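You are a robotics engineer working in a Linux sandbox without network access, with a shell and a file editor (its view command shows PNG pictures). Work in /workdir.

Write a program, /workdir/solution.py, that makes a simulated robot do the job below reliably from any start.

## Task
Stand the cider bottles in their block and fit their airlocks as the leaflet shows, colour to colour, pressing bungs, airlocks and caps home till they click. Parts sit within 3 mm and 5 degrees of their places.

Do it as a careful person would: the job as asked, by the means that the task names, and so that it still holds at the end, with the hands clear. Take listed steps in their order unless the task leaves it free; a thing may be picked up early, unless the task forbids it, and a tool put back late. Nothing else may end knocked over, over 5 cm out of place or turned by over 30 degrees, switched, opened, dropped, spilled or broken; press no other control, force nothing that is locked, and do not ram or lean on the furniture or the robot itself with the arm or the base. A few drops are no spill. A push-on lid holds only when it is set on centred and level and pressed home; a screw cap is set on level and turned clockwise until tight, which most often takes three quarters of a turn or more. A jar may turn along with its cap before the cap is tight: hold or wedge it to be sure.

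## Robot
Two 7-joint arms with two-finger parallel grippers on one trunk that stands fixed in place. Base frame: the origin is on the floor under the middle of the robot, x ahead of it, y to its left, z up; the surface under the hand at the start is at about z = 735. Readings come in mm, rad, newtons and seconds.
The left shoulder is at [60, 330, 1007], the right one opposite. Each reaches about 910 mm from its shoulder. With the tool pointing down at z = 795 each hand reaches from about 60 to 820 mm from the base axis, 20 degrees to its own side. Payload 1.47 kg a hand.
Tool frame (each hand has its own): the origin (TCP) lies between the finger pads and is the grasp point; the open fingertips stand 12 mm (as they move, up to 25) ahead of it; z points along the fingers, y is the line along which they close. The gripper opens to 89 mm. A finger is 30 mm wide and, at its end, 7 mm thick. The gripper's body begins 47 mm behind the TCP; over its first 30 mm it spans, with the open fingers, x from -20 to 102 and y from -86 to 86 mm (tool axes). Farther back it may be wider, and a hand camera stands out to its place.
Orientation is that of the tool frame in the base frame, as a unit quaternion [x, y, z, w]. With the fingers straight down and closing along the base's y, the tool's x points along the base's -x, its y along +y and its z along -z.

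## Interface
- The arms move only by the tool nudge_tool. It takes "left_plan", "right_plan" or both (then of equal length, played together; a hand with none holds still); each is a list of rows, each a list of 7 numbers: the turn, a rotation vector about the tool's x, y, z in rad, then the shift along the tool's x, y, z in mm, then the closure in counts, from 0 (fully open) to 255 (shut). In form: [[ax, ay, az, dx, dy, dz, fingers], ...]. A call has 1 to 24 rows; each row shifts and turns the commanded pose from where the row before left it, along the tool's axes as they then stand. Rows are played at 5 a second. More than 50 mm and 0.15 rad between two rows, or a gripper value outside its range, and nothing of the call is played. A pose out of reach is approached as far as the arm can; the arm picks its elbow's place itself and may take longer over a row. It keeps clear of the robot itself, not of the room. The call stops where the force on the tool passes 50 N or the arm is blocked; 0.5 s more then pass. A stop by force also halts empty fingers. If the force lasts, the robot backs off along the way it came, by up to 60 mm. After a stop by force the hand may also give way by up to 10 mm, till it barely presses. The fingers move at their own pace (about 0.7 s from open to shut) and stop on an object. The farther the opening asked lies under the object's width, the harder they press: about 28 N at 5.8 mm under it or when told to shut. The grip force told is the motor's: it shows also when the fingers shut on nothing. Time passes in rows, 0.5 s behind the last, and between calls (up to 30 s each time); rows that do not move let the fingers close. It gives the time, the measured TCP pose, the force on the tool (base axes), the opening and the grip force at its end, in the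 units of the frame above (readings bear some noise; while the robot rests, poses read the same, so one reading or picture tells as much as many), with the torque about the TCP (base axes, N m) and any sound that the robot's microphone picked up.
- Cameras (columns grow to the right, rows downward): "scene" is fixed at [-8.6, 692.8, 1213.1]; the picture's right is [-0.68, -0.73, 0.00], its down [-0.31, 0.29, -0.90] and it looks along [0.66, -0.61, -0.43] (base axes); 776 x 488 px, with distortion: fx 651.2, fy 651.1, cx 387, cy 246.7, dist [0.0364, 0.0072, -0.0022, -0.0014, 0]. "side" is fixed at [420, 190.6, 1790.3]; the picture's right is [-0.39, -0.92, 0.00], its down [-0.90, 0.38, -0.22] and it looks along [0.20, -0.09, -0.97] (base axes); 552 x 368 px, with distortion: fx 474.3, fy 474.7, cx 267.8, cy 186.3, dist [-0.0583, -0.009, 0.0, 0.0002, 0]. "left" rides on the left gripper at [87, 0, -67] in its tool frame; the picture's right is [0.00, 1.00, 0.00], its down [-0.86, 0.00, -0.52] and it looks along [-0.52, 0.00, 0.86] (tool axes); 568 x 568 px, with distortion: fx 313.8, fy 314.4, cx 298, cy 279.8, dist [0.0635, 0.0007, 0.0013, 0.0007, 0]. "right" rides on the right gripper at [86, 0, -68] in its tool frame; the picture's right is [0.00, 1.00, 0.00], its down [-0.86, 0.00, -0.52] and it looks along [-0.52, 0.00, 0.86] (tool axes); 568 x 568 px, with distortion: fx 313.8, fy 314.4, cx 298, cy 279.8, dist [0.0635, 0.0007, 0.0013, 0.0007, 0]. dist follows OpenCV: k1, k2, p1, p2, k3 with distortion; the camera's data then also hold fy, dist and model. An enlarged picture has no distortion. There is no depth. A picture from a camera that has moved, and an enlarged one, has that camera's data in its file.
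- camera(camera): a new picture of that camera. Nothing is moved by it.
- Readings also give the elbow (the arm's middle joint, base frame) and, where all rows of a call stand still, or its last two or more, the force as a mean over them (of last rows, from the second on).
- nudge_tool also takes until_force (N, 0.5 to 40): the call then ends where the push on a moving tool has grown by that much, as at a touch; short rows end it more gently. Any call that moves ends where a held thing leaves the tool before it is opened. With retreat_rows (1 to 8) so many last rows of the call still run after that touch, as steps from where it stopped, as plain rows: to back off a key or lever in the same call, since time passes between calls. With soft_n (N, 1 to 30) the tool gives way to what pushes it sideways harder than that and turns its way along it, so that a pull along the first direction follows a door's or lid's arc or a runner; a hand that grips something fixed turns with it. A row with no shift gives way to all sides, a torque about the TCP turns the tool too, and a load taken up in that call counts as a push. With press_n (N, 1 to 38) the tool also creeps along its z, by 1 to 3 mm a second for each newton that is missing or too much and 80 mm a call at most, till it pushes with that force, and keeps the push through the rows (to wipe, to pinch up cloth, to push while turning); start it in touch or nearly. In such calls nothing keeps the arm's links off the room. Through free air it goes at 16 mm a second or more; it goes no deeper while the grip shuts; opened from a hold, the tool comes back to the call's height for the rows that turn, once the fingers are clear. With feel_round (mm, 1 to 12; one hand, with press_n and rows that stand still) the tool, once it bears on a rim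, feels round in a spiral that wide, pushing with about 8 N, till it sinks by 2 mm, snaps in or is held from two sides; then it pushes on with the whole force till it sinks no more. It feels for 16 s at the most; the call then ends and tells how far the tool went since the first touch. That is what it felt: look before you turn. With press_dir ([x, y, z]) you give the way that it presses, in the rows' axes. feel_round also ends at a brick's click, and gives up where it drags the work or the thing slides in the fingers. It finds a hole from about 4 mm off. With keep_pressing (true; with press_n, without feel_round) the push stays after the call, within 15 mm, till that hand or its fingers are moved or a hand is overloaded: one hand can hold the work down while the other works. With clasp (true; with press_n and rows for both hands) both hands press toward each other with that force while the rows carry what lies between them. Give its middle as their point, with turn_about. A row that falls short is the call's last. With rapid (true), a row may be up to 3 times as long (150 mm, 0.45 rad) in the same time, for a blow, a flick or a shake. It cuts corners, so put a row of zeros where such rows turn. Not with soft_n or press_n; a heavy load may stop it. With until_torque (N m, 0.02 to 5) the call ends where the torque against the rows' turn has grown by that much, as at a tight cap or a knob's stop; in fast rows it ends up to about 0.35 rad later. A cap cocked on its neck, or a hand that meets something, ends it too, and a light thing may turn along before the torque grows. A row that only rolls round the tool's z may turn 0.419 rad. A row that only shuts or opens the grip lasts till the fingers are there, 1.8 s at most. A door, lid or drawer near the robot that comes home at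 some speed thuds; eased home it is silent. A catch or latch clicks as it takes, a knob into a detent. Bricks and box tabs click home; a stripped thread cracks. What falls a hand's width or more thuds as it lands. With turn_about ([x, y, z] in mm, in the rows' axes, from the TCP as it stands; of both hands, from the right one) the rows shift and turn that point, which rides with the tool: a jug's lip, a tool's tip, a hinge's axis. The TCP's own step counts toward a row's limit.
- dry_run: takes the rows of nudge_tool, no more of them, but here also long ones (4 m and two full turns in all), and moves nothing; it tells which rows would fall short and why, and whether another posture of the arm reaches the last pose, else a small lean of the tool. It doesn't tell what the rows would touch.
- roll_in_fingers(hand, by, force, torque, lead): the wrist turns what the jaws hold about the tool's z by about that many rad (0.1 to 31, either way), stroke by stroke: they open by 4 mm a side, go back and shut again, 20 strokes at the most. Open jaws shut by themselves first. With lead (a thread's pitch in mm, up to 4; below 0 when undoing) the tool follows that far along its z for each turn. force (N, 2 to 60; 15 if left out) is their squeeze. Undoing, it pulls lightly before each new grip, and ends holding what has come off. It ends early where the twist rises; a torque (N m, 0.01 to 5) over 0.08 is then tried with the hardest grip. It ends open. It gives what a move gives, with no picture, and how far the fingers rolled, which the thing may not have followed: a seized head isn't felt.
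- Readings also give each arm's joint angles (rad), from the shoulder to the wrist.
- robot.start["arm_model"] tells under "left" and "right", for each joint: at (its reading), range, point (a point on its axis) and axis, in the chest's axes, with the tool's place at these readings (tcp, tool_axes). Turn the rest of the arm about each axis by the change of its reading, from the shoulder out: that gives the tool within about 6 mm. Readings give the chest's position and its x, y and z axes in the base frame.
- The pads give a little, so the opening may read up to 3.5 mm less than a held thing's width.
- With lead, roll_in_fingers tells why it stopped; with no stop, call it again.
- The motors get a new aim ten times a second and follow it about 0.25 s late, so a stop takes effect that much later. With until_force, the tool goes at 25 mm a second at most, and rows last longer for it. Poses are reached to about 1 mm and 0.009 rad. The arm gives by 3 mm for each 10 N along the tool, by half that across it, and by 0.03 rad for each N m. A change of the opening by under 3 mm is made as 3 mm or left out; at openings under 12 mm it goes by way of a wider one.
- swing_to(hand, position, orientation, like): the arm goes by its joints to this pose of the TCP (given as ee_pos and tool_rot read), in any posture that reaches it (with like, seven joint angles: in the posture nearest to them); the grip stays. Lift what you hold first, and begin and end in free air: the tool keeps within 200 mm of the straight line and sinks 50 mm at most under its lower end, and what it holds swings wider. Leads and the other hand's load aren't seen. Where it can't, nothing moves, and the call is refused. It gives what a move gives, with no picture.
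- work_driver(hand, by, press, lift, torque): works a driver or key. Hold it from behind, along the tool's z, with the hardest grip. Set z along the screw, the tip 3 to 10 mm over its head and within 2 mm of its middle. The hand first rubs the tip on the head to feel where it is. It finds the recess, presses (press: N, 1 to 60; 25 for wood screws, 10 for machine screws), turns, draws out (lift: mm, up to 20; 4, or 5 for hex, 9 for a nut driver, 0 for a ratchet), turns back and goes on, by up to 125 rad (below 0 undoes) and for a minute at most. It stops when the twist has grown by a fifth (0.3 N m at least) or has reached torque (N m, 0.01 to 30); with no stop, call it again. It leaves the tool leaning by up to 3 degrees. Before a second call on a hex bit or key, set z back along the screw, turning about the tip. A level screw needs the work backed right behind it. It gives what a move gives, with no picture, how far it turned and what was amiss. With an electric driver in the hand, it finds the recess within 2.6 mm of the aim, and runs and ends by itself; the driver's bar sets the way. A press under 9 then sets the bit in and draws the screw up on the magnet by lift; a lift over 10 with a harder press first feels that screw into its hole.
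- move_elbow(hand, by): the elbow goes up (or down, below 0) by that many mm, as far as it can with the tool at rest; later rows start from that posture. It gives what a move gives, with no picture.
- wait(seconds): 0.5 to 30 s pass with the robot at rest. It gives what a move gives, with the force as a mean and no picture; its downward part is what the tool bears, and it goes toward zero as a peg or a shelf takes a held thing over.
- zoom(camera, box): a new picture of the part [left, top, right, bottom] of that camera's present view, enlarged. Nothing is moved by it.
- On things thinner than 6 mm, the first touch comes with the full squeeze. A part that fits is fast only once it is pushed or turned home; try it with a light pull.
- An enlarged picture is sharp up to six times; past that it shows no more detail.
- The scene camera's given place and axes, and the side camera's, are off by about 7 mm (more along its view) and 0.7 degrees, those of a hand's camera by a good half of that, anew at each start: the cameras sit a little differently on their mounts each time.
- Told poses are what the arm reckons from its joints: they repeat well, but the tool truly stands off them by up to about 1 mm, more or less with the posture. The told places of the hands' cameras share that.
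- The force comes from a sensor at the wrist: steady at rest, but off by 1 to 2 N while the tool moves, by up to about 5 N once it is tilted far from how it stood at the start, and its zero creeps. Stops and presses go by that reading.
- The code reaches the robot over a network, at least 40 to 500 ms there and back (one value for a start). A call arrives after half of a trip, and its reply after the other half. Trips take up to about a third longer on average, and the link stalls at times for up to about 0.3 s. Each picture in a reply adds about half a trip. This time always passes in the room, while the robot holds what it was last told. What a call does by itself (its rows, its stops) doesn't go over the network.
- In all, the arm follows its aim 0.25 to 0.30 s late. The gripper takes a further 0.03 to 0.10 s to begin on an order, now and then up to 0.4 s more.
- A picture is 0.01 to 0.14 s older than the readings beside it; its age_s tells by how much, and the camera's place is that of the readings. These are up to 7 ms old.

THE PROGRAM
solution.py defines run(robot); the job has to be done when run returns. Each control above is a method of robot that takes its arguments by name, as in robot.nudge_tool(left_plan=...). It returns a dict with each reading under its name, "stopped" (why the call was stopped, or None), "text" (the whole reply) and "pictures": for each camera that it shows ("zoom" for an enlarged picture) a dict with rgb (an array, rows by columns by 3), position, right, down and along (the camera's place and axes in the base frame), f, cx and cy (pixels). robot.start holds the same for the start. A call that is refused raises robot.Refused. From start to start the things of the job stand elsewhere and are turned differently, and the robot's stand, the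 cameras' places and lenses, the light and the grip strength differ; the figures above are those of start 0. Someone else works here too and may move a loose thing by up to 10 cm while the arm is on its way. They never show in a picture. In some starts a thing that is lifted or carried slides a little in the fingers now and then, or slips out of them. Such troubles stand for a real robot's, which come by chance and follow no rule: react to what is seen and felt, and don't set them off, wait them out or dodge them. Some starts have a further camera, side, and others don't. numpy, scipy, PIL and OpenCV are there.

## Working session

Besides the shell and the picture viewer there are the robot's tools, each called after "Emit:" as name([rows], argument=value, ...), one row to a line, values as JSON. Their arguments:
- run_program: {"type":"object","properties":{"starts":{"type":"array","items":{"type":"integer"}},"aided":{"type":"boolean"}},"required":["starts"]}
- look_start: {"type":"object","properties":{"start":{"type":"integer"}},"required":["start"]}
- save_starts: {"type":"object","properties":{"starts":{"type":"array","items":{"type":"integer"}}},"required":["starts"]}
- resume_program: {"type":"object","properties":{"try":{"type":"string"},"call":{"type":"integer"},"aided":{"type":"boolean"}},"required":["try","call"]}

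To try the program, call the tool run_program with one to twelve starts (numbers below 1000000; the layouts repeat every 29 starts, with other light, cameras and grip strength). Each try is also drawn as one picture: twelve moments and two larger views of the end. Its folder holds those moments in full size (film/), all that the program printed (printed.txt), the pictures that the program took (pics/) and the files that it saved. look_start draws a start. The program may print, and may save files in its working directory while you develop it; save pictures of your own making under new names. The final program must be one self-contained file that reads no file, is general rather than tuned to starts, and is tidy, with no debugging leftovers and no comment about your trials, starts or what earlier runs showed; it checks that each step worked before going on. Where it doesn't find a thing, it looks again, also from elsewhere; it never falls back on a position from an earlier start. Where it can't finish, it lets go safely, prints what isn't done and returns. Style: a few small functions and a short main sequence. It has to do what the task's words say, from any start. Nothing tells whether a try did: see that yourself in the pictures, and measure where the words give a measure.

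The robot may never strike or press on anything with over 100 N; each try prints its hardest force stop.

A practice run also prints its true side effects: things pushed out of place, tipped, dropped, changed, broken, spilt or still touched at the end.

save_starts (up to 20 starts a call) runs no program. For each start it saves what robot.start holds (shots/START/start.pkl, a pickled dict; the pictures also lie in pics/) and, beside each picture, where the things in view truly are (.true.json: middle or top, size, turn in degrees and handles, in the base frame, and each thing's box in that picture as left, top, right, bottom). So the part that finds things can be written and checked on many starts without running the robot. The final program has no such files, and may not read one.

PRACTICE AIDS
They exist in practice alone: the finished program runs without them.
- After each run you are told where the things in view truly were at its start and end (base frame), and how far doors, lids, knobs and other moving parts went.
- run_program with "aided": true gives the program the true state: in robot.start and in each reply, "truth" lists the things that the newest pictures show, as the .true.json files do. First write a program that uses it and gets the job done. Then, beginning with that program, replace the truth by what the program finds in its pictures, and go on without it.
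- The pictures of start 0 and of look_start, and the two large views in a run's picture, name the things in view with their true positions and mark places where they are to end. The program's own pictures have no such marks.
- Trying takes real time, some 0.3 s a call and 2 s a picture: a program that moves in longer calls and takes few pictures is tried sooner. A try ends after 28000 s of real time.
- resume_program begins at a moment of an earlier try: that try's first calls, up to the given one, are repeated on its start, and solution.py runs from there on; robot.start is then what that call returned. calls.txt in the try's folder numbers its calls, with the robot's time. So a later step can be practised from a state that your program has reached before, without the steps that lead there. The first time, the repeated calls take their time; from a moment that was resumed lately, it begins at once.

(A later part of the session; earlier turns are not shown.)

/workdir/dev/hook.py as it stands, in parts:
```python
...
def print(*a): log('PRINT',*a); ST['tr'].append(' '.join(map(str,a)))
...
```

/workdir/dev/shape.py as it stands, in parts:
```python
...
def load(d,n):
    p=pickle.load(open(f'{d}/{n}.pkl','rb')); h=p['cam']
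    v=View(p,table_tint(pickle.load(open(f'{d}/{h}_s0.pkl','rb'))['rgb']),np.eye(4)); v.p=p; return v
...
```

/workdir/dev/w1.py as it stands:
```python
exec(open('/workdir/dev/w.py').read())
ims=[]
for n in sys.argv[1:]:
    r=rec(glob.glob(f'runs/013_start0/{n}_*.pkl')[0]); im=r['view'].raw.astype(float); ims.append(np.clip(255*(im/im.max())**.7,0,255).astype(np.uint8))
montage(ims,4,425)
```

```bash
cd /workdir; ls runs/013_start0 | tail -n +121 | grep -v jpg | tr '\n' ' '; echo; cat runs/013_start0/log.txt | cut -c1-220 | head -150; ls runs/013_start0/pics | wc -l; cat dev/truth.py
```

```text
379_loc_float.pkl 382_loc_float.pkl 385_grip_float.pkl 389_loc_airlock.pkl 395_grip_float.pkl 420_survey.pkl 439_survey.pkl 445_loc_float.pkl 448_loc_float.pkl 451_grip_float.pkl 456_loc_airlock.pkl 461_grip_float.pkl 487_survey.pkl 494_loc_float.pkl 497_loc_float.pkl 521_survey.pkl 543_survey.pkl 549_loc_float.pkl 552_loc_float.pkl 555_grip_float.pkl 559_loc_airlock.pkl 565_grip_float.pkl 591_survey.pkl calls.txt film film.png log.txt pics printed.txt solution.py 
[31] survey 8 True block [671.  93. 758.]; leaflet [874. 206. 868.]; red bottle [537. 119. 810.]; green bottle [811. -87. 810.]; holder [ 693. -207.  748.]; holder [693. 390. 748.]; red airlock [600. 303. 752.]; green ai
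[31]    cal [-1.1  5.  -4. ] [-1.5 -1.4  2.3] mount [ 86.   0. -68.]
[31]    cal [1.3 0.8 0.4] [-3.7 -7.  -0.6] mount [ 86.9  -0.1 -67.4]
[31] == pick red bottle [537.3 118.7 810. ] left cost 0.3 phi -0 
[37]    loc red bottle d [-0.5 -0.9  0. ] r [0. 0. 0.] sh0.46 ag0.65 err[-1.2  0.8  0. ] tilt0/0
[40]    loc red bottle d [0.1 0.2 0. ] r [0. 0. 0.] sh0.40 ag0.78 err[-1.1  1.   0. ] tilt0/0
[43]    grip red bottle d [-0.7 -0.   2. ] r [-0.1 -0.2  0. ] sh0.46 ag0.76 err[-0.1  1.2 -1.2] tilt0/0
[47]    loc block d [ 0.2 -0.6 -1.2] r [ 0.   0.  -0.1] sh0.59 ag0.90 err[-0.5  0.9 -1. ] tilt0/0
[50]    grip red bottle d [-2.   0.2  0.1] r [ 0.   0.1 -0.1] sh0.52 ag0.84 err[-1.1  1.3 -1.7] tilt0/0
[52]     l {'until_force': 4} F [ 0.   0.  -2.7] w 27.1 z 903.1  stopped in row 17 (left hand): the force on the tool changed by as much as was asked; the 
[52]    lowered red bottle depth 34 left -0.7 xy [ 1.1 -0.2] w 27.1
[55]    loc red bottle d [ 0.8 -1.  -0. ] r [0. 0. 0.] sh0.28 ag0.77 err[-0.4  0.1 -1.1] tilt0/0
[55] == pick green bottle [810.7 -86.6 810. ] right cost 0.9 phi -30 
[61]    loc green bottle d [ 0.4 -0.9  0. ] r [0. 0. 0.] sh0.35 ag0.57 err[-0.9  1.5  0. ] tilt0/0
[64]    loc green bottle d [ 0.5 -0.9  0. ] r [0. 0. 0.] sh0.26 ag0.58 err[-0.4  0.6  0. ] tilt0/0
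[67]    grip green bottle d [-0.9 -0.1  4.7] r [-0.   2.8 -0. ] sh0.30 ag0.49 err[ 0.4  1.1 -4.9] tilt3/0
[69]    loc block d [-0.4 -0.2  0.1] r [0.  0.  0.2] sh0.69 ag0.90 err[-0.9  0.8 -0.9] tilt0/0
[72]    grip green bottle d [-1.6 -0.2  2.5] r [0.1 1.4 0. ] sh0.33 ag0.59 err[ 0.1  1.6 -7.6] tilt1/3
[74]     r {'until_force': 4} F [-0.4  0.3 -4.9] w 27.1 z 930.1  stopped in row 10 (right hand): the force on the tool changed by as much as was asked; the
[74]    lowered green bottle depth 34 left 22.6 xy [ 0.3 -0.5] w 27.1
[77]    loc green bottle d [0.1 0.2 0.2] r [0. 0. 0.] sh0.31 ag0.68 err[-1.4  0.7 -0.8] tilt0/0
[77] == pick red bung [684.7 261.9 750. ] left cost 0.5 phi -0 
[82]    loc red bung d [0.3 1.4 0. ] r [0. 0. 0.] sh0.75 ag0.94 err[-1.   2.2  0. ] tilt0/0
[85]    loc red bung d [0.6 0.9 0. ] r [0. 0. 0.] sh0.59 ag0.91 err[-0.4  3.2  0. ] tilt0/0
[88]    grip red bung d [-0.2 -0.9  1.9] r [ 0.4 -0.1 -0.1] sh0.73 ag0.77 err[-0.3  1.3 -1.3] tilt0/0
[92]    loc red bottle d [-0.4 -0.5 -0. ] r [-1.1  0.6  0. ] sh0.37 ag0.71 err[-0.9  0.5 -1.2] tilt1/0
[95]    grip red bung d [ 0.9 -0.1  0.5] r [ 0.   0.1 -0. ] sh0.72 ag0.90 err[-0.2  2.  -1.3] tilt0/0
[97]     l {'until_force': 4} F [-0.5  0.3  0.6] w 27.6 z 925.9  stopped in row 11 (left hand): the force on the tool changed by as much as was asked; the 
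[97]    lowered red bung depth 16 left 0.9 xy [0.3 0.1] w 27.6
[98]     l {'press_n': 20} F [-3.4  1.  18.7] w 27.6 z 925.6  
[99]     l {'press_n': 28} F [-1.5  0.2 26.3] w 27.6 z 924.1 snap 
[102]    loc red bung d [-0.2 -0.2 -0.3] r [0. 0. 0.] sh0.73 ag0.96 err[-1.3  1.8 -1.4] tilt0/0
[102] == pick green bung [ 550.5 -238.5  750. ] left cost 0.5 phi -15 
[108]    loc green bung d [ 0.8 -2.8  0. ] r [0. 0. 0.] sh0.83 ag0.97 err[1.3 0.6 0. ] tilt0/0
[111]    loc green bung d [ 0.1 -0.8  0. ] r [0. 0. 0.] sh0.60 ag0.90 err[ 1.3 -0.1  0. ] tilt0/0
[114]    grip green bung d [-2.   0.7  3.8] r [ 0.1 -0.6 -0.1] sh0.87 ag0.76 err[-0.2  0.6 -3.3] tilt1/0
[116]    loc green bottle d [1.3 1.2 0.4] r [-0.1  0.6  0. ] sh0.43 ag0.75 err[-0.1  1.9 -0.5] tilt1/0
[119]    grip green bung d [-0.3 -0.3 -1. ] r [0.1 0.3 0.1] sh0.86 ag0.98 err[-0.4  1.5 -2. ] tilt0/1
[121]     l {'until_force': 4} F [-1.3 -0.7  1.3] w 28.3 z 927.6  stopped in row 11 (left hand): the force on the tool changed by as much as was asked; the 
[121]    lowered green bung depth 16 left -0.6 xy [-0.4 -0.1] w 28.3
[122]     l {'press_n': 20} F [-3.7  0.4 18.9] w 28.3 z 927.5  
[123]     l {'press_n': 28} F [-2.2  0.3 23.5] w 28.1 z 920.8 snap 
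[126]    loc green bung d [-0.5 -0.5 -0.3] r [0. 0. 0.] sh0.88 ag0.98 err[ 0.2  0.5 -0.8] tilt0/0
[126] == pick red airlock [599.8 303.5 752.4] left cost 2.0 phi -75 
[131]    loc red airlock d [0.4 0.3 0. ] r [ 0.   0.  -0.5] sh0.33 ag0.63 err[ 0.1  0.8 -0.6] tilt90/90
[134]    loc red airlock d [0.8 1.  0. ] r [ 0.   0.  -0.8] sh0.37 ag0.55 err[ 1.   1.8 -0.6] tilt90/90
[137]    grip red airlock d [-1.2  0.3  2.1] r [-0.1  0.2 -0.3] sh0.67 ag0.84 err[-1.6  1.4 -2.4] tilt90/90
[141]    loc red bung d [0. 0. 0.] r [0. 0. 0.] sh0.00 ag0.00 err[-1.3  1.8 -1.4] tilt0/0
[141] PRINT Trouble: the red bung is not where it was expected.
[145]    grip red airlock d [-1.1  0.3  1.2] r [-0.  -3.8  0.3] sh0.64 ag0.85 err[-0.2  3.5 -2.4] tilt94/90
[147]    lowered red airlock depth 0 left -2.2 xy [0.9 0.1] w 35.5
[171] survey 8 False block [672.  92. 758.]; red bottle [684. 146. 822.]; green bottle [673.  37. 823.]; red bung [684. 147. 896.]; green bung [674.  37. 896.]; leaflet [872. 208. 868.]; holder [ 694. -208.  748.]; holde
[171]    cal [-1.1  5.  -4. ] [-1.5 -1.4  2.3] mount [ 86.   0. -68.]
[171]    cal [1.3 0.8 0.4] [-3.7 -7.  -0.6] mount [ 86.9  -0.1 -67.4]
[190] survey 16 True block [671.  92. 758.]; red bottle [684. 146. 822.]; green bottle [673.  37. 823.]; red bung [684. 147. 896.]; green bung [674.  37. 896.]; leaflet [872. 208. 868.]; holder [ 694. -210.  748.]; holde
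[190]    cal [-1.1  5.  -4. ] [-1.5 -1.4  2.3] mount [ 86.   0. -68.]
[190]    cal [1.3 0.8 0.4] [-3.7 -7.  -0.6] mount [ 86.9  -0.1 -67.4]
[190] == pick red airlock [ 355.8 -116.   752.4] left cost 1.7 phi -60 
[195]    loc red airlock d [-1.  -2.3  0. ] r [-0.   0.   0.8] sh0.38 ag0.51 err[-2.2 -1.3 -0.6] tilt90/90
[198]    loc red airlock d [-0.8 -0.1  0. ] r [0.  0.  3.9] sh0.45 ag0.13 err[-3.  -1.4 -0.6] tilt90/90
[201]    grip red airlock d [-0.   0.7  2.4] r [0.1 7.9 0.3] sh0.58 ag0.02 err[ 0.1 -1.7 -3.8] tilt82/89
[206]    loc red bung d [ 0.1 -2.5  0. ] r [ 0. -0. -0.] sh0.78 ag0.24 err[-0.8 -0.3 -0.4] tilt0/0
[209]    grip red airlock d [-3.2 -0.   3. ] r [ 0.  -2.7  0. ] sh0.63 ag-0.28 err[-0.6 -2.1 -2.4] tilt3/7
[211]     l {'until_force': 4} F [-0.3  0.7  1.8] w 34.3 z 979.6  stopped in row 7 (left hand): the force on the tool changed by as much as was asked; the c
[211]    lowered red airlock depth 20 left 17.6 xy [1.1 0.9] w 34.3
[214]    loc red bung d [0. 0. 0.] r [-0.  0. -0.] sh0.00 ag0.00 err[-0.8 -0.3 -0.4] tilt0/0
[214] PRINT Trouble: the red bung is not where it was expected.
[220]    grip red airlock d [-0.6 -1.1 -2.2] r [ 0.1 -3.5 -0.1] sh0.71 ag0.66 err[-1.3  0.5 -1.9] tilt93/94
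[222]     l {'until_force': 4} F [ 0.3  0.7 -1. ] w 34.3 z 766.8  stopped in row 5 (left hand): the force on the tool changed by as much as was asked; the c
[222]    lowered red airlock depth 0 left -1.7 xy [0.1 0. ] w 34.3
[245] survey 8 False block [672.  92. 758.]; red bottle [684. 146. 822.]; green bottle [673.  38. 823.]; red bung [684. 145. 896.]; green bung [674.  37. 896.]; leaflet [872. 208. 868.]; holder [ 693. -208.  748.]; holde
[245]    cal [-1.1  5.  -4. ] [-1.5 -1.4  2.3] mount [ 86.   0. -68.]
[245]    cal [1.3 0.8 0.4] [-3.7 -7.  -0.6] mount [ 86.9  -0.1 -67.4]
[264] survey 16 False block [672.  92. 758.]; red bottle [684. 146. 822.]; green bottle [673.  37. 823.]; red bung [684. 145. 896.]; green bung [674.  37. 896.]; leaflet [872. 208. 868.]; holder [ 693. -208.  748.]; hold
[264]    cal [-1.1  5.  -4. ] [-1.5 -1.4  2.3] mount [ 86.   0. -68.]
[264]    cal [1.3 0.8 0.4] [-3.7 -7.  -0.6] mount [ 86.9  -0.1 -67.4]
[264] == pick red airlock [333.2 120.1 752.4] left cost 1.7 phi -60 
[268]    loc red airlock d [ 2.1 -0.9  0. ] r [ 0.   0.  -0.6] sh0.39 ag0.56 err[1.3 0.2 0.4] tilt90/90
[271]    loc red airlock d [-0.1  0.1  0. ] r [ 0. -0.  1.] sh0.38 ag0.60 err[1.2 0.3 0.4] tilt90/90
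[274]    grip red airlock d [-1.3 -0.2  5.7] r [-0.1  2.7 -0.1] sh0.53 ag0.66 err[-3.   0.4 -3.6] tilt87/90
[277]    loc red bung d [-0.2  2.2  0.1] r [-0.  -0.2 -0. ] sh0.94 ag0.92 err[-0.8  2.1 -0.3] tilt0/0
[278] PRINT Trouble: the left arm refused: it found no way there; nothing moved.
[282]    grip red airlock d [0.2 0.1 0.6] r [0.1 0.5 0.3] sh0.63 ag0.72 err[-2.6  1.5 -4. ] tilt89/93
[284]     l {'until_force': 4} F [ 0.   0.1 -0.9] w 34.3 z 769.7  stopped in row 5 (left hand): the force on the tool changed by as much as was asked; the c
[284]    lowered red airlock depth 0 left -2.0 xy [ 0.1 -0.3] w 34.3
[307] survey 8 False block [672.  92. 758.]; red bottle [684. 146. 822.]; green bottle [673.  37. 823.]; red bung [684. 147. 896.]; green bung [674.  37. 896.]; leaflet [872. 208. 868.]; holder [ 693. -207.  748.]; holde
[307]    cal [-1.1  5.  -4. ] [-1.5 -1.4  2.3] mount [ 86.   0. -68.]
[307]    cal [1.3 0.8 0.4] [-3.7 -7.  -0.6] mount [ 86.9  -0.1 -67.4]
[326] survey 16 False block [672.  92. 758.]; red bottle [684. 146. 822.]; green bottle [673.  37. 823.]; red bung [684. 147. 896.]; green bung [674.  37. 896.]; leaflet [872. 208. 868.]; holder [ 694. -208.  748.]; hold
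[326]    cal [-1.1  5.  -4. ] [-1.5 -1.4  2.3] mount [ 86.   0. -68.]
[326]    cal [1.3 0.8 0.4] [-3.7 -7.  -0.6] mount [ 86.9  -0.1 -67.4]
[326] == pick red airlock [334.9 120.4 752.4] left cost 1.6 phi -60 
[330]    loc red airlock d [ 1.6 -0.6  0. ] r [ 0.   0.  -0.9] sh0.39 ag0.57 err[1.5 0.7 0.4] tilt90/90
[333]    loc red airlock d [0.7 4.2 0. ] r [ 0.   0.  -7.1] sh0.38 ag0.46 err[2.2 4.9 0.4] tilt90/90
[336]    grip red airlock d [-5.4 -0.4  5.9] r [ 0. -5.  0.] sh0.50 ag0.70 err[-5.5  0.3 -2. ] tilt95/90
[339]    loc red bung d [0.3 0.4 0. ] r [-0. -0. -0.] sh0.93 ag0.73 err[-0.4  2.4 -0.3] tilt0/0
[342]    grip red airlock d [-0.2  0.2 -1. ] r [-0.   0.3  0. ] sh0.47 ag-0.10 err[ 2.6  1.4 -6.1] tilt0/5
[344]     l {'until_force': 4} F [-0.7  0.9  1.8] w 34.3 z 957.7  stopped in row 12 (left hand): the force on the tool changed by as much as was asked; the 
[344]    lowered red airlock depth 20 left -3.1 xy [0.2 0.3] w 34.3
[345]     l {'press_n': 20} F [-2.7  1.8 17.6] w 34.3 z 954.6  
[346]     l {'press_n': 28} F [-0.9  1.1 26.9] w 34.3 z 953.4 snap 
[349]    loc red airlock d [-0.   0.2 -0.6] r [0. 0. 0.] sh0.58 ag-0.13 err[-0.4  2.6 -0.4] tilt0/0
[349] == pick green airlock [ 580.2 -118.6  752.4] left cost 2.0 phi 60 
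[355]    loc green airlock d [ 0.3 -1.8  0. ] r [0.  0.  0.6] sh0.65 ag0.91 err[ 0.6  0.5 -0.6] tilt90/90
[358]    loc green airlock d [-0.5  0.7  0. ] r [ 0.   0.  -0.7] sh0.66 ag0.90 err[ 0.1  1.2 -0.6] tilt90/90
[361]    grip green airlock d [-0.4 -0.4  0.8] r [-0.2 -0.4  0.5] sh0.88 ag0.97 err[ 0.9  0.7 -2.2] tilt90/90
[367]    loc green bung d [-0.8  0.1 -0.6] r [-0.1  0.2 -0. ] sh0.88 ag0.59 err[-0.2  1.1 -0.3] tilt0/0
[370]    grip green airlock d [1.2 1.  0.1] r [-0.3  0.   0.2] sh0.83 ag0.95 err[ 1.2  2.7 -1.5] tilt0/0
[372]     l {'until_force': 4} F [0.2 1.6 1. ] w 34.3 z 956.5  stopped in row 12 (left hand): the force on the tool changed by as much as was asked; the 
[372]    lowered green airlock depth 20 left 0.2 xy [0.7 0.5] w 34.3
[373]     l {'press_n': 20} F [-1.5  2.5 19.3] w 34.3 z 955.0 snap 
[376]    loc green airlock d [ 0.8  0.5 -1.5] r [0. 0. 0.] sh0.57 ag0.92 err[ 0.7  2.6 -1.3] tilt0/0
[376] == pick float [557.6   4.8 752.5] left cost 0.6 phi 15 
[379]    loc float d [-1.7 -0.7  0. ] r [0. 0. 0.] sh0.42 ag0.62 err[-2.1  1.1  0.5] tilt0/0
[382]    loc float d [0.8 0.4 0. ] r [0. 0. 0.] sh0.41 ag0.58 err[-1.3  1.5  0.5] tilt0/0
[385]    grip float d [-1.8  0.   2.9] r [ 0.1  1.4 -0. ] sh0.48 ag0.51 err[ 0.9  1.1 -2.6] tilt1/0
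[389]    loc red airlock d [-0.5 -1.3 -0.7] r [ 0.  -0.1  0. ] sh0.49 ag-0.26 err[-0.9  1.3 -1. ] tilt0/0
[389] PRINT Trouble: the red airlock is not where it was expected.
[395]    grip float d [-1.7  0.5  1. ] r [-0.3 -1.8  0.1] sh0.55 ag0.91 err[-1.4  2.  -2.4] tilt2/1
[397]     l {'until_force': 4} F [ 0.2  0.1 -0.5] w 22.8 z 786.5  stopped in row 5 (left hand): the force on the tool changed by as much as was asked; the c
[397]    lowered float depth 0 left -3.0 xy [-0.1 -0.7] w 22.8
[420] survey 8 False block [672.  92. 758.]; red bottle [684. 146. 822.]; green bottle [673.  37. 823.]; red bung [685. 147. 896.]; green bung [673.  37. 896.]; red airlock [685. 147. 928.]; green airlock [674.  37. 927.
[420]    cal [-1.1  5.  -4. ] [-1.5 -1.4  2.3] mount [ 86.   0. -68.]
[420]    cal [1.3 0.8 0.4] [-3.7 -7.  -0.6] mount [ 86.9  -0.1 -67.4]
[439] survey 16 False block [672.  92. 758.]; red bottle [684. 146. 822.]; green bottle [673.  37. 823.]; red bung [685. 147. 896.]; green bung [673.  37. 896.]; red airlock [685. 148. 928.]; green airlock [674.  38. 927
[439]    cal [-1.1  5.  -4. ] [-1.5 -1.4  2.3] mount [ 86.   0. -68.]
[439]    cal [1.3 0.8 0.4] [-3.7 -7.  -0.6] mount [ 86.9  -0.1 -67.4]
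[439] == pick float [441.1  58.9 752.5] left cost 0.4 phi -15 
[445]    loc float d [-0.9  0.4  0. ] r [0. 0. 0.] sh0.50 ag0.66 err[-0.8  1.3  0.5] tilt0/0
[448]    loc float d [0.3 1.  0. ] r [0. 0. 0.] sh0.47 ag0.37 err[-0.4  2.3  0.5] tilt0/0
[451]    grip float d [-1.9 -0.6  2.5] r [0.1 1.3 0.2] sh0.49 ag0.28 err[-0.5  0.2 -3.3] tilt1/0
[456]    loc red airlock d [ 0.2 -1.6 -0.1] r [-0. -0. -0.] sh0.60 ag-0.45 err[-0.2  1.  -0.5] tilt0/0
[456] PRINT Trouble: the red airlock is not where it was expected.
[461]    grip float d [-0.1  1.1  0.1] r [-0.4 -0.6 -0.4] sh0.53 ag0.47 err[ 0.   1.9 -3.3] tilt1/1
[463]    lowered float depth 0 left -3.2 xy [-0.  -0.1] w 22.3
[487] survey 8 True block [672.  92. 758.]; red bottle [684. 146. 822.]; green bottle [673.  37. 823.]; red bung [685. 147. 896.]; green bung [673.  37. 896.]; red airlock [685. 147. 928.]; green airlock [674.  37. 927.]
[487]    cal [-1.1  5.  -4. ] [-1.5 -1.4  2.3] mount [ 86.   0. -68.]
[487]    cal [1.3 0.8 0.4] [-3.7 -7.  -0.6] mount [ 86.9  -0.1 -67.4]
[487] == pick float [ 540.1 -119.4  752.5] left cost 0.4 phi -15 
[494]    loc float d [-0.9 -1.5  0. ] r [0. 0. 0.] sh0.57 ag0.78 err[-0.8  0.1  0.5] tilt0/0
[497]    loc float d [-0.3 -0.6  0. ] r [0. 0. 0.] sh0.45 ag0.54 err[-1.2 -0.5  0.5] tilt0/0
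[499]     l {} F [ 0.1  0.6 -0.2] w 0.0 z 841.5  stopped in row 4 (left hand): the held thing left the tool; the commanded pose is now the 
[499] PRINT Trouble: the float is not properly in the hand.
[521] survey 8 True block [672.  93. 758.]; red bottle [684. 146. 822.]; green bottle [673.  38. 823.]; red bung [685. 148. 896.]; green bung [673.  37. 896.]; red airlock [685. 148. 928.]; green airlock [674.  38. 927.]
[521]    cal [-1.1  5.  -4. ] [-1.5 -1.4  2.3] mount [ 86.   0. -68.]
[521]    cal [1.3 0.8 0.4] [-3.7 -7.  -0.6] mount [ 86.9  -0.1 -67.4]
[521] PRINT Trouble: no hand can get at the float.
[543] survey 8 True block [671.  92. 758.]; red bottle [684. 146. 822.]; green bottle [673.  37. 823.]; red bung [684. 147. 896.]; green bung [673.  37. 896.]; red airlock [684. 148. 928.]; green airlock [674.  38. 927.]
[543]    cal [-1.1  5.  -4. ] [-1.5 -1.4  2.3] mount [ 86.   0. -68.]
[543]    cal [1.3 0.8 0.4] [-3.7 -7.  -0.6] mount [ 86.9  -0.1 -67.4]
364
def things_of_truth(tr, sizes=None):
    out=[]
    for t in tr:
        n=t['name']; c=np.array(t['centre'],float); yaw=np.radians(t['yaw'])
        kind={'bottle block':'block','airlock cap':'cap','airlock holder':'holder'}.get(n,'bottle' if 'cider' in n else n)
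        col='red' if 'apple' in n else 'green' if 'pear' in n else t.get('colour','')
        if kind=='leaflet': P=frame([c[0],c[1],735],[0,0,yaw])@frame([0,-96.5,0])
        elif kind=='holder': P=frame([c[0],c[1],735],[0,0,yaw+np.pi/2])
        elif t['tilt']>45 and t['tilt']<135: P=frame(c,[0,0,yaw+np.pi])@frame(turn=[0,np.pi/2,0])@frame([0,0,-t['size'][2]/2])
        else: P=frame([c[0],c[1],t['foot_top_z'][0]],[0,0,yaw])
        out.append(Thing(kind,col,P))
    return out
```

View /workdir/start0/pics/000_scene.png

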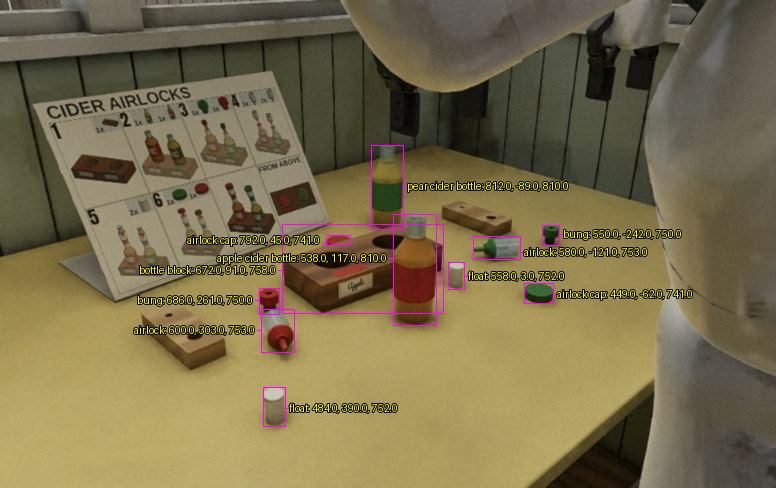

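```bash
cd /workdir; export OMP_NUM_THREADS=1; python3 dev/w1.py 131 134 137 201 209 342 349 370 376 389 456 559
```

```text
(no output)
```

View /workdir/m.png

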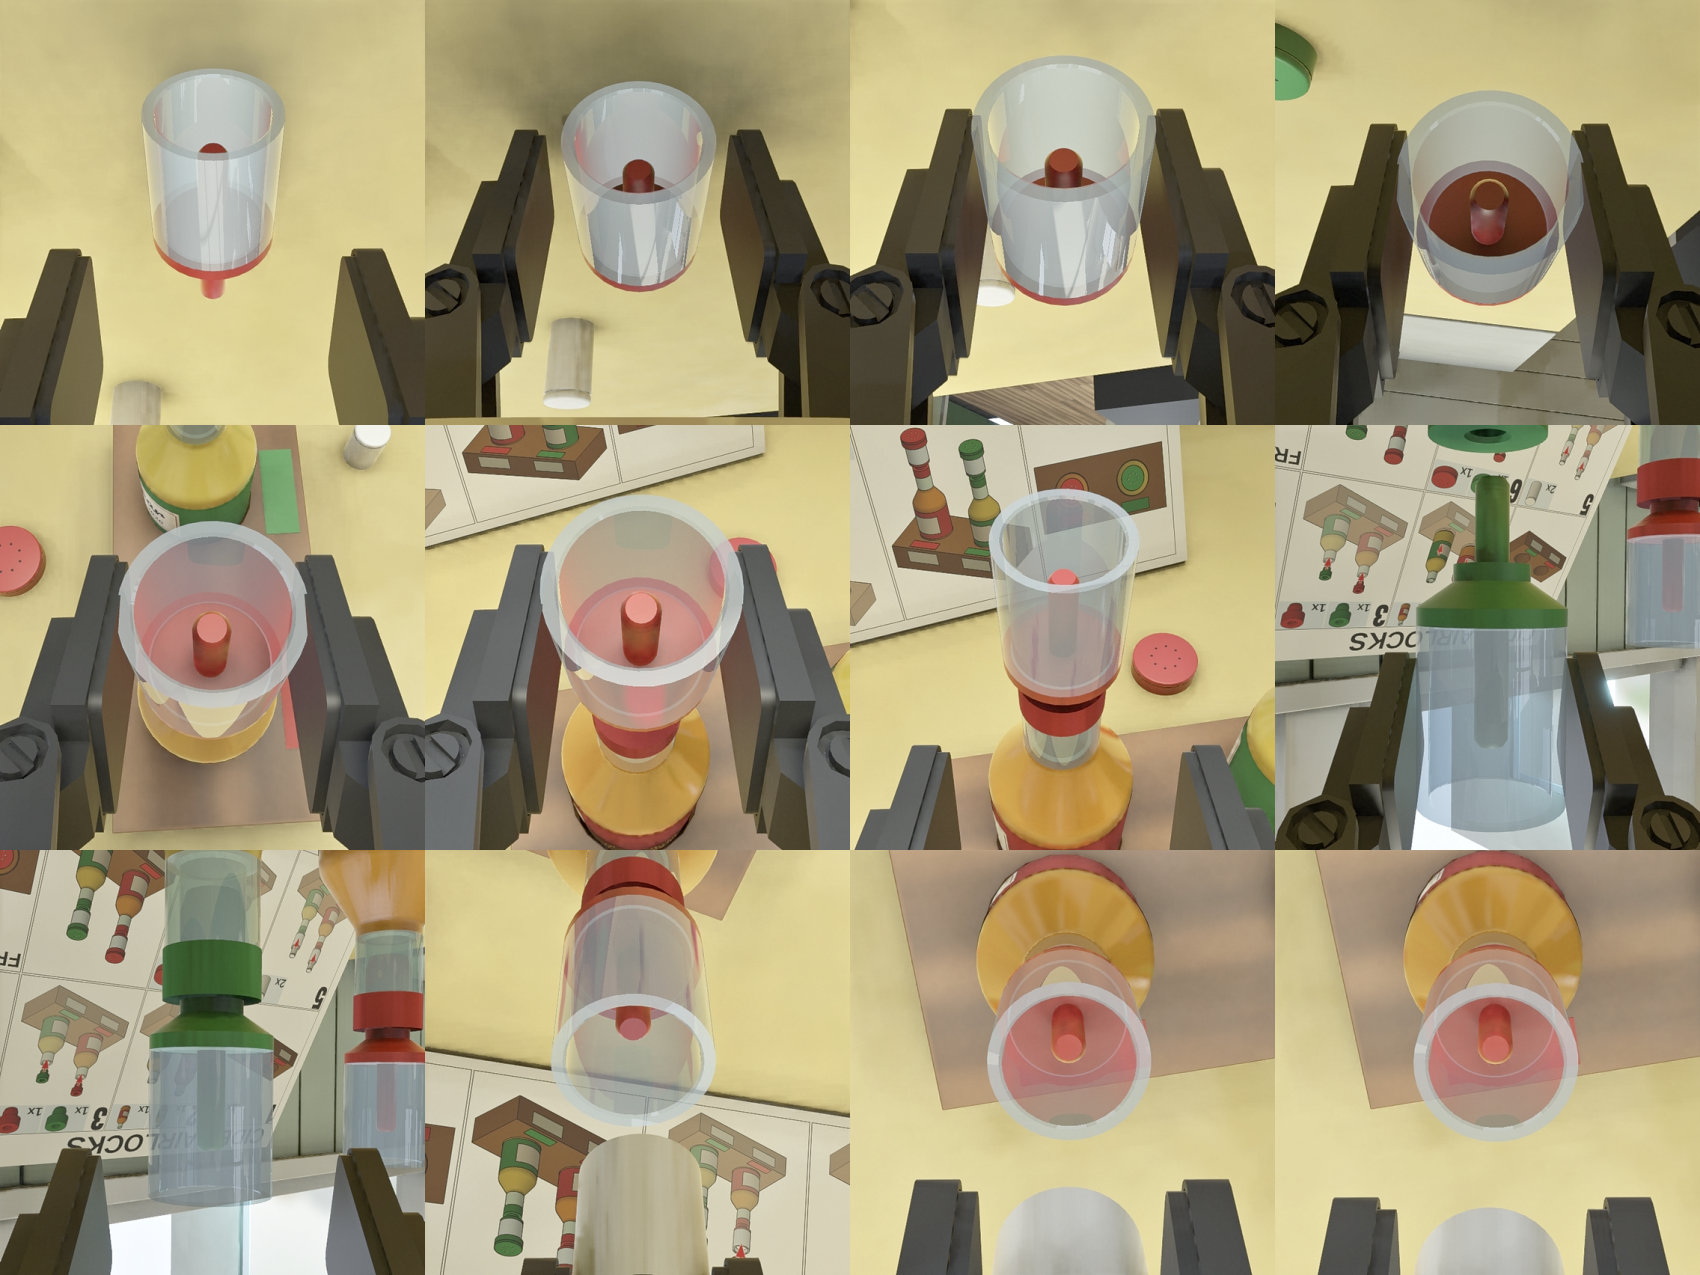

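```bash
cd /workdir; tail -5 runs/013_start0/log.txt | cut -c1-200; sed -n 30,60p runs/013_start0/calls.txt | cut -c1-150; tail -3 runs/013_start0/calls.txt | cut -c1-150; ls -l --time-style=full-iso runs/013_start0/*.pkl | awk '{print $7, $9}' | head -20; cat dev/w5.py
```

```text
[591]    cal [-1.1  5.  -4. ] [-1.5 -1.4  2.3] mount [ 86.   0. -68.]
[591]    cal [1.3 0.8 0.4] [-3.7 -7.  -0.6] mount [ 86.9  -0.1 -67.4]
[591] PRINT Trouble: no hand can get at the float.
[591] PRINT Not done: red float, green float, red cap, green cap
[593] cpu 289 wall 1858
30 36.7 s swing_to
31 36.8 s camera
32 64.1 s swing_to
33 65.8 s swing_to
34 67.0 s nudge_tool
35 69.3 s swing_to
36 71.9 s swing_to
37 72.0 s zoom
38 73.8 s nudge_tool
39 76.8 s nudge_tool
40 76.8 s zoom
41 78.0 s nudge_tool
42 79.5 s nudge_tool
43 79.5 s zoom
44 82.6 s swing_to
45 84.5 s swing_to
46 86.3 s swing_to
47 86.3 s zoom
48 88.3 s swing_to
49 89.1 s nudge_tool
50 89.1 s zoom
51 90.2 s nudge_tool
52 94.4 s nudge_tool
53 95.4 s nudge_tool
54 97.1 s nudge_tool
55 97.1 s zoom
56 99.9 s swing_to
57 101.5 s swing_to
58 102.7 s nudge_tool
59 104.6 s swing_to
60 107.0 s swing_to
590 1000.6 s camera
591 1011.0 s swing_to
592 1012.7 s swing_to
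01:30:11.842448058 runs/013_start0/031_survey.pkl
01:30:47.244093863 runs/013_start0/037_loc_bottle.pkl
01:30:53.886671666 runs/013_start0/040_loc_bottle.pkl
01:30:59.586178849 runs/013_start0/043_grip_bottle.pkl
01:31:15.577310133 runs/013_start0/047_loc_block.pkl
01:31:22.783184080 runs/013_start0/050_grip_bottle.pkl
01:31:35.233411959 runs/013_start0/055_loc_bottle.pkl
01:31:48.736865223 runs/013_start0/061_loc_bottle.pkl
01:31:55.950864218 runs/013_start0/064_loc_bottle.pkl
01:32:03.014848424 runs/013_start0/067_grip_bottle.pkl
01:32:08.912282669 runs/013_start0/069_loc_block.pkl
01:32:16.123668377 runs/013_start0/072_grip_bottle.pkl
01:32:26.883840297 runs/013_start0/077_loc_bottle.pkl
01:32:45.210862006 runs/013_start0/082_loc_bung.pkl
01:32:50.591229356 runs/013_start0/085_loc_bung.pkl
01:32:56.533414800 runs/013_start0/088_grip_bung.pkl
01:33:08.273290886 runs/013_start0/092_loc_bottle.pkl
01:33:14.369933640 runs/013_start0/095_grip_bung.pkl
01:33:38.262575580 runs/013_start0/102_loc_bung.pkl
01:33:49.128449574 runs/013_start0/108_loc_bung.pkl
exec(open('/workdir/dev/w.py').read())
from scipy.signal import find_peaks
# side profile of the airlock held side-on
for n in ('361','358'):
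    r=rec(glob.glob(f'runs/013_start0/{n}_*.pkl')[0]); v=r['view']; P=r['result']
    e=(v.eye-P[:3,3])@P[:3,:3]; s=unit(np.cross(e,UP)); print(e)
    z=np.arange(-3,80,.1); 
    for off in (0,):
        im=sample(v.rgb,v.project(apply(P,(z[:,None]*UP+off*s)[None])))[0]; g=norm(np.diff(im,axis=0),axis=1); print(z[find_peaks(g,height=.5,distance=8)[0]])
    for h in (10,22,32,45,55,70):
        y=np.arange(-20,20,.05); im=sample(v.rgb,v.project(apply(P,(y[:,None]*s+h*UP)[None])))[0]; g=norm(np.diff(im,axis=0),axis=1); print(h,y[find_peaks(g,height=.3,distance=16)[0]])
```

```bash
cd /workdir; ls start0 start0/pics shots | head -60; python3 - <<'E'
import json,glob
f=sorted(glob.glob('shots/0/pics/*true.json'))
print(f)
d=json.load(open(f[0]))
print(json.dumps(d)[:2500])
from PIL import Image
a=Image.open('start0/pics/000_side.png'); b=Image.open('start0/pics/000_left.png')
im=Image.new('RGB',(1104+1136,1136)); im.paste(a.resize((1104,736)),(0,0)); im.paste(b.resize((1136,1136)),(1104,0)); im.save('m.png')
E
```

```text
shots:
0
1
10
11
12
13
14
15
16
17
18
19
2
20
21
22
23
24
25
26
27
28
3
4
5
6
7
8
9

start0:
pics

start0/pics:
000_left.json
000_left.png
000_right.json
000_right.png
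000_scene.json
000_scene.png
000_side.json
000_side.png
['shots/0/pics/000_left.true.json', 'shots/0/pics/000_right.true.json', 'shots/0/pics/000_scene.true.json', 'shots/0/pics/000_side.true.json']
{"time_s": 0.0, "things": [{"name": "bottle block", "centre": [672.0, 91.0, 758.0], "size": [230.0, 110.0, 46.0], "yaw": -96.0, "tilt": 0, "foot_top_z": [735.0, 781.0], "box": [124, 303, 286, 385]}, {"name": "apple cider bottle", "centre": [538.0, 117.0, 810.0], "size": [58.0, 58.0, 150.0], "yaw": 38.0, "tilt": 0, "foot_top_z": [735.0, 885.0], "box": [178, 248, 240, 342]}, {"name": "float", "centre": [484.0, 390.0, 752.0], "size": [23.0, 22.0, 35.0], "yaw": -71.0, "tilt": 0, "foot_top_z": [735.0, 770.0], "box": [406, 222, 432, 248]}, {"name": "pear cider bottle", "centre": [812.0, -89.0, 810.0], "size": [58.0, 58.0, 150.0], "yaw": 100.0, "tilt": 0, "foot_top_z": [735.0, 885.0]}, {"name": "float", "centre": [558.0, 3.0, 752.0], "size": [23.0, 22.0, 35.0], "yaw": -53.0, "tilt": 0, "foot_top_z": [735.0, 770.0], "box": [127, 270, 153, 296]}, {"name": "bung", "centre": [686.0, 261.0, 750.0], "size": [29.0, 27.0, 30.0], "yaw": -115.0, "tilt": 0, "foot_top_z": [735.0, 765.0], "box": [308, 337, 325, 359]}, {"name": "airlock", "centre": [600.0, 303.0, 753.0], "size": [36.0, 36.0, 75.0], "yaw": 157.0, "tilt": 90, "foot_top_z": [735.0, 771.0], "box": [324, 286, 360, 332]}, {"name": "airlock cap", "centre": [792.0, 45.0, 741.0], "size": [43.0, 42.0, 13.0], "yaw": 23.0, "tilt": 0, "foot_top_z": [735.0, 748.0], "box": [186, 378, 211, 398]}, {"name": "bung", "centre": [550.0, -242.0, 750.0], "size": [29.0, 27.0, 30.0], "yaw": -7.0, "tilt": 0, "foot_top_z": [735.0, 765.0]}, {"name": "airlock", "centre": [580.0, -121.0, 753.0], "size": [36.0, 36.0, 75.0], "yaw": 58.0, "tilt": 90, "foot_top_z":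 [735.0, 771.0], "box": [15, 273, 85, 310]}, {"name": "airlock cap", "centre": [449.0, -62.0, 741.0], "size": [43.0, 42.0, 13.0], "yaw": 128.0, "tilt": 0, "foot_top_z": [735.0, 748.0], "box": [45, 187, 90, 223]}]}
```

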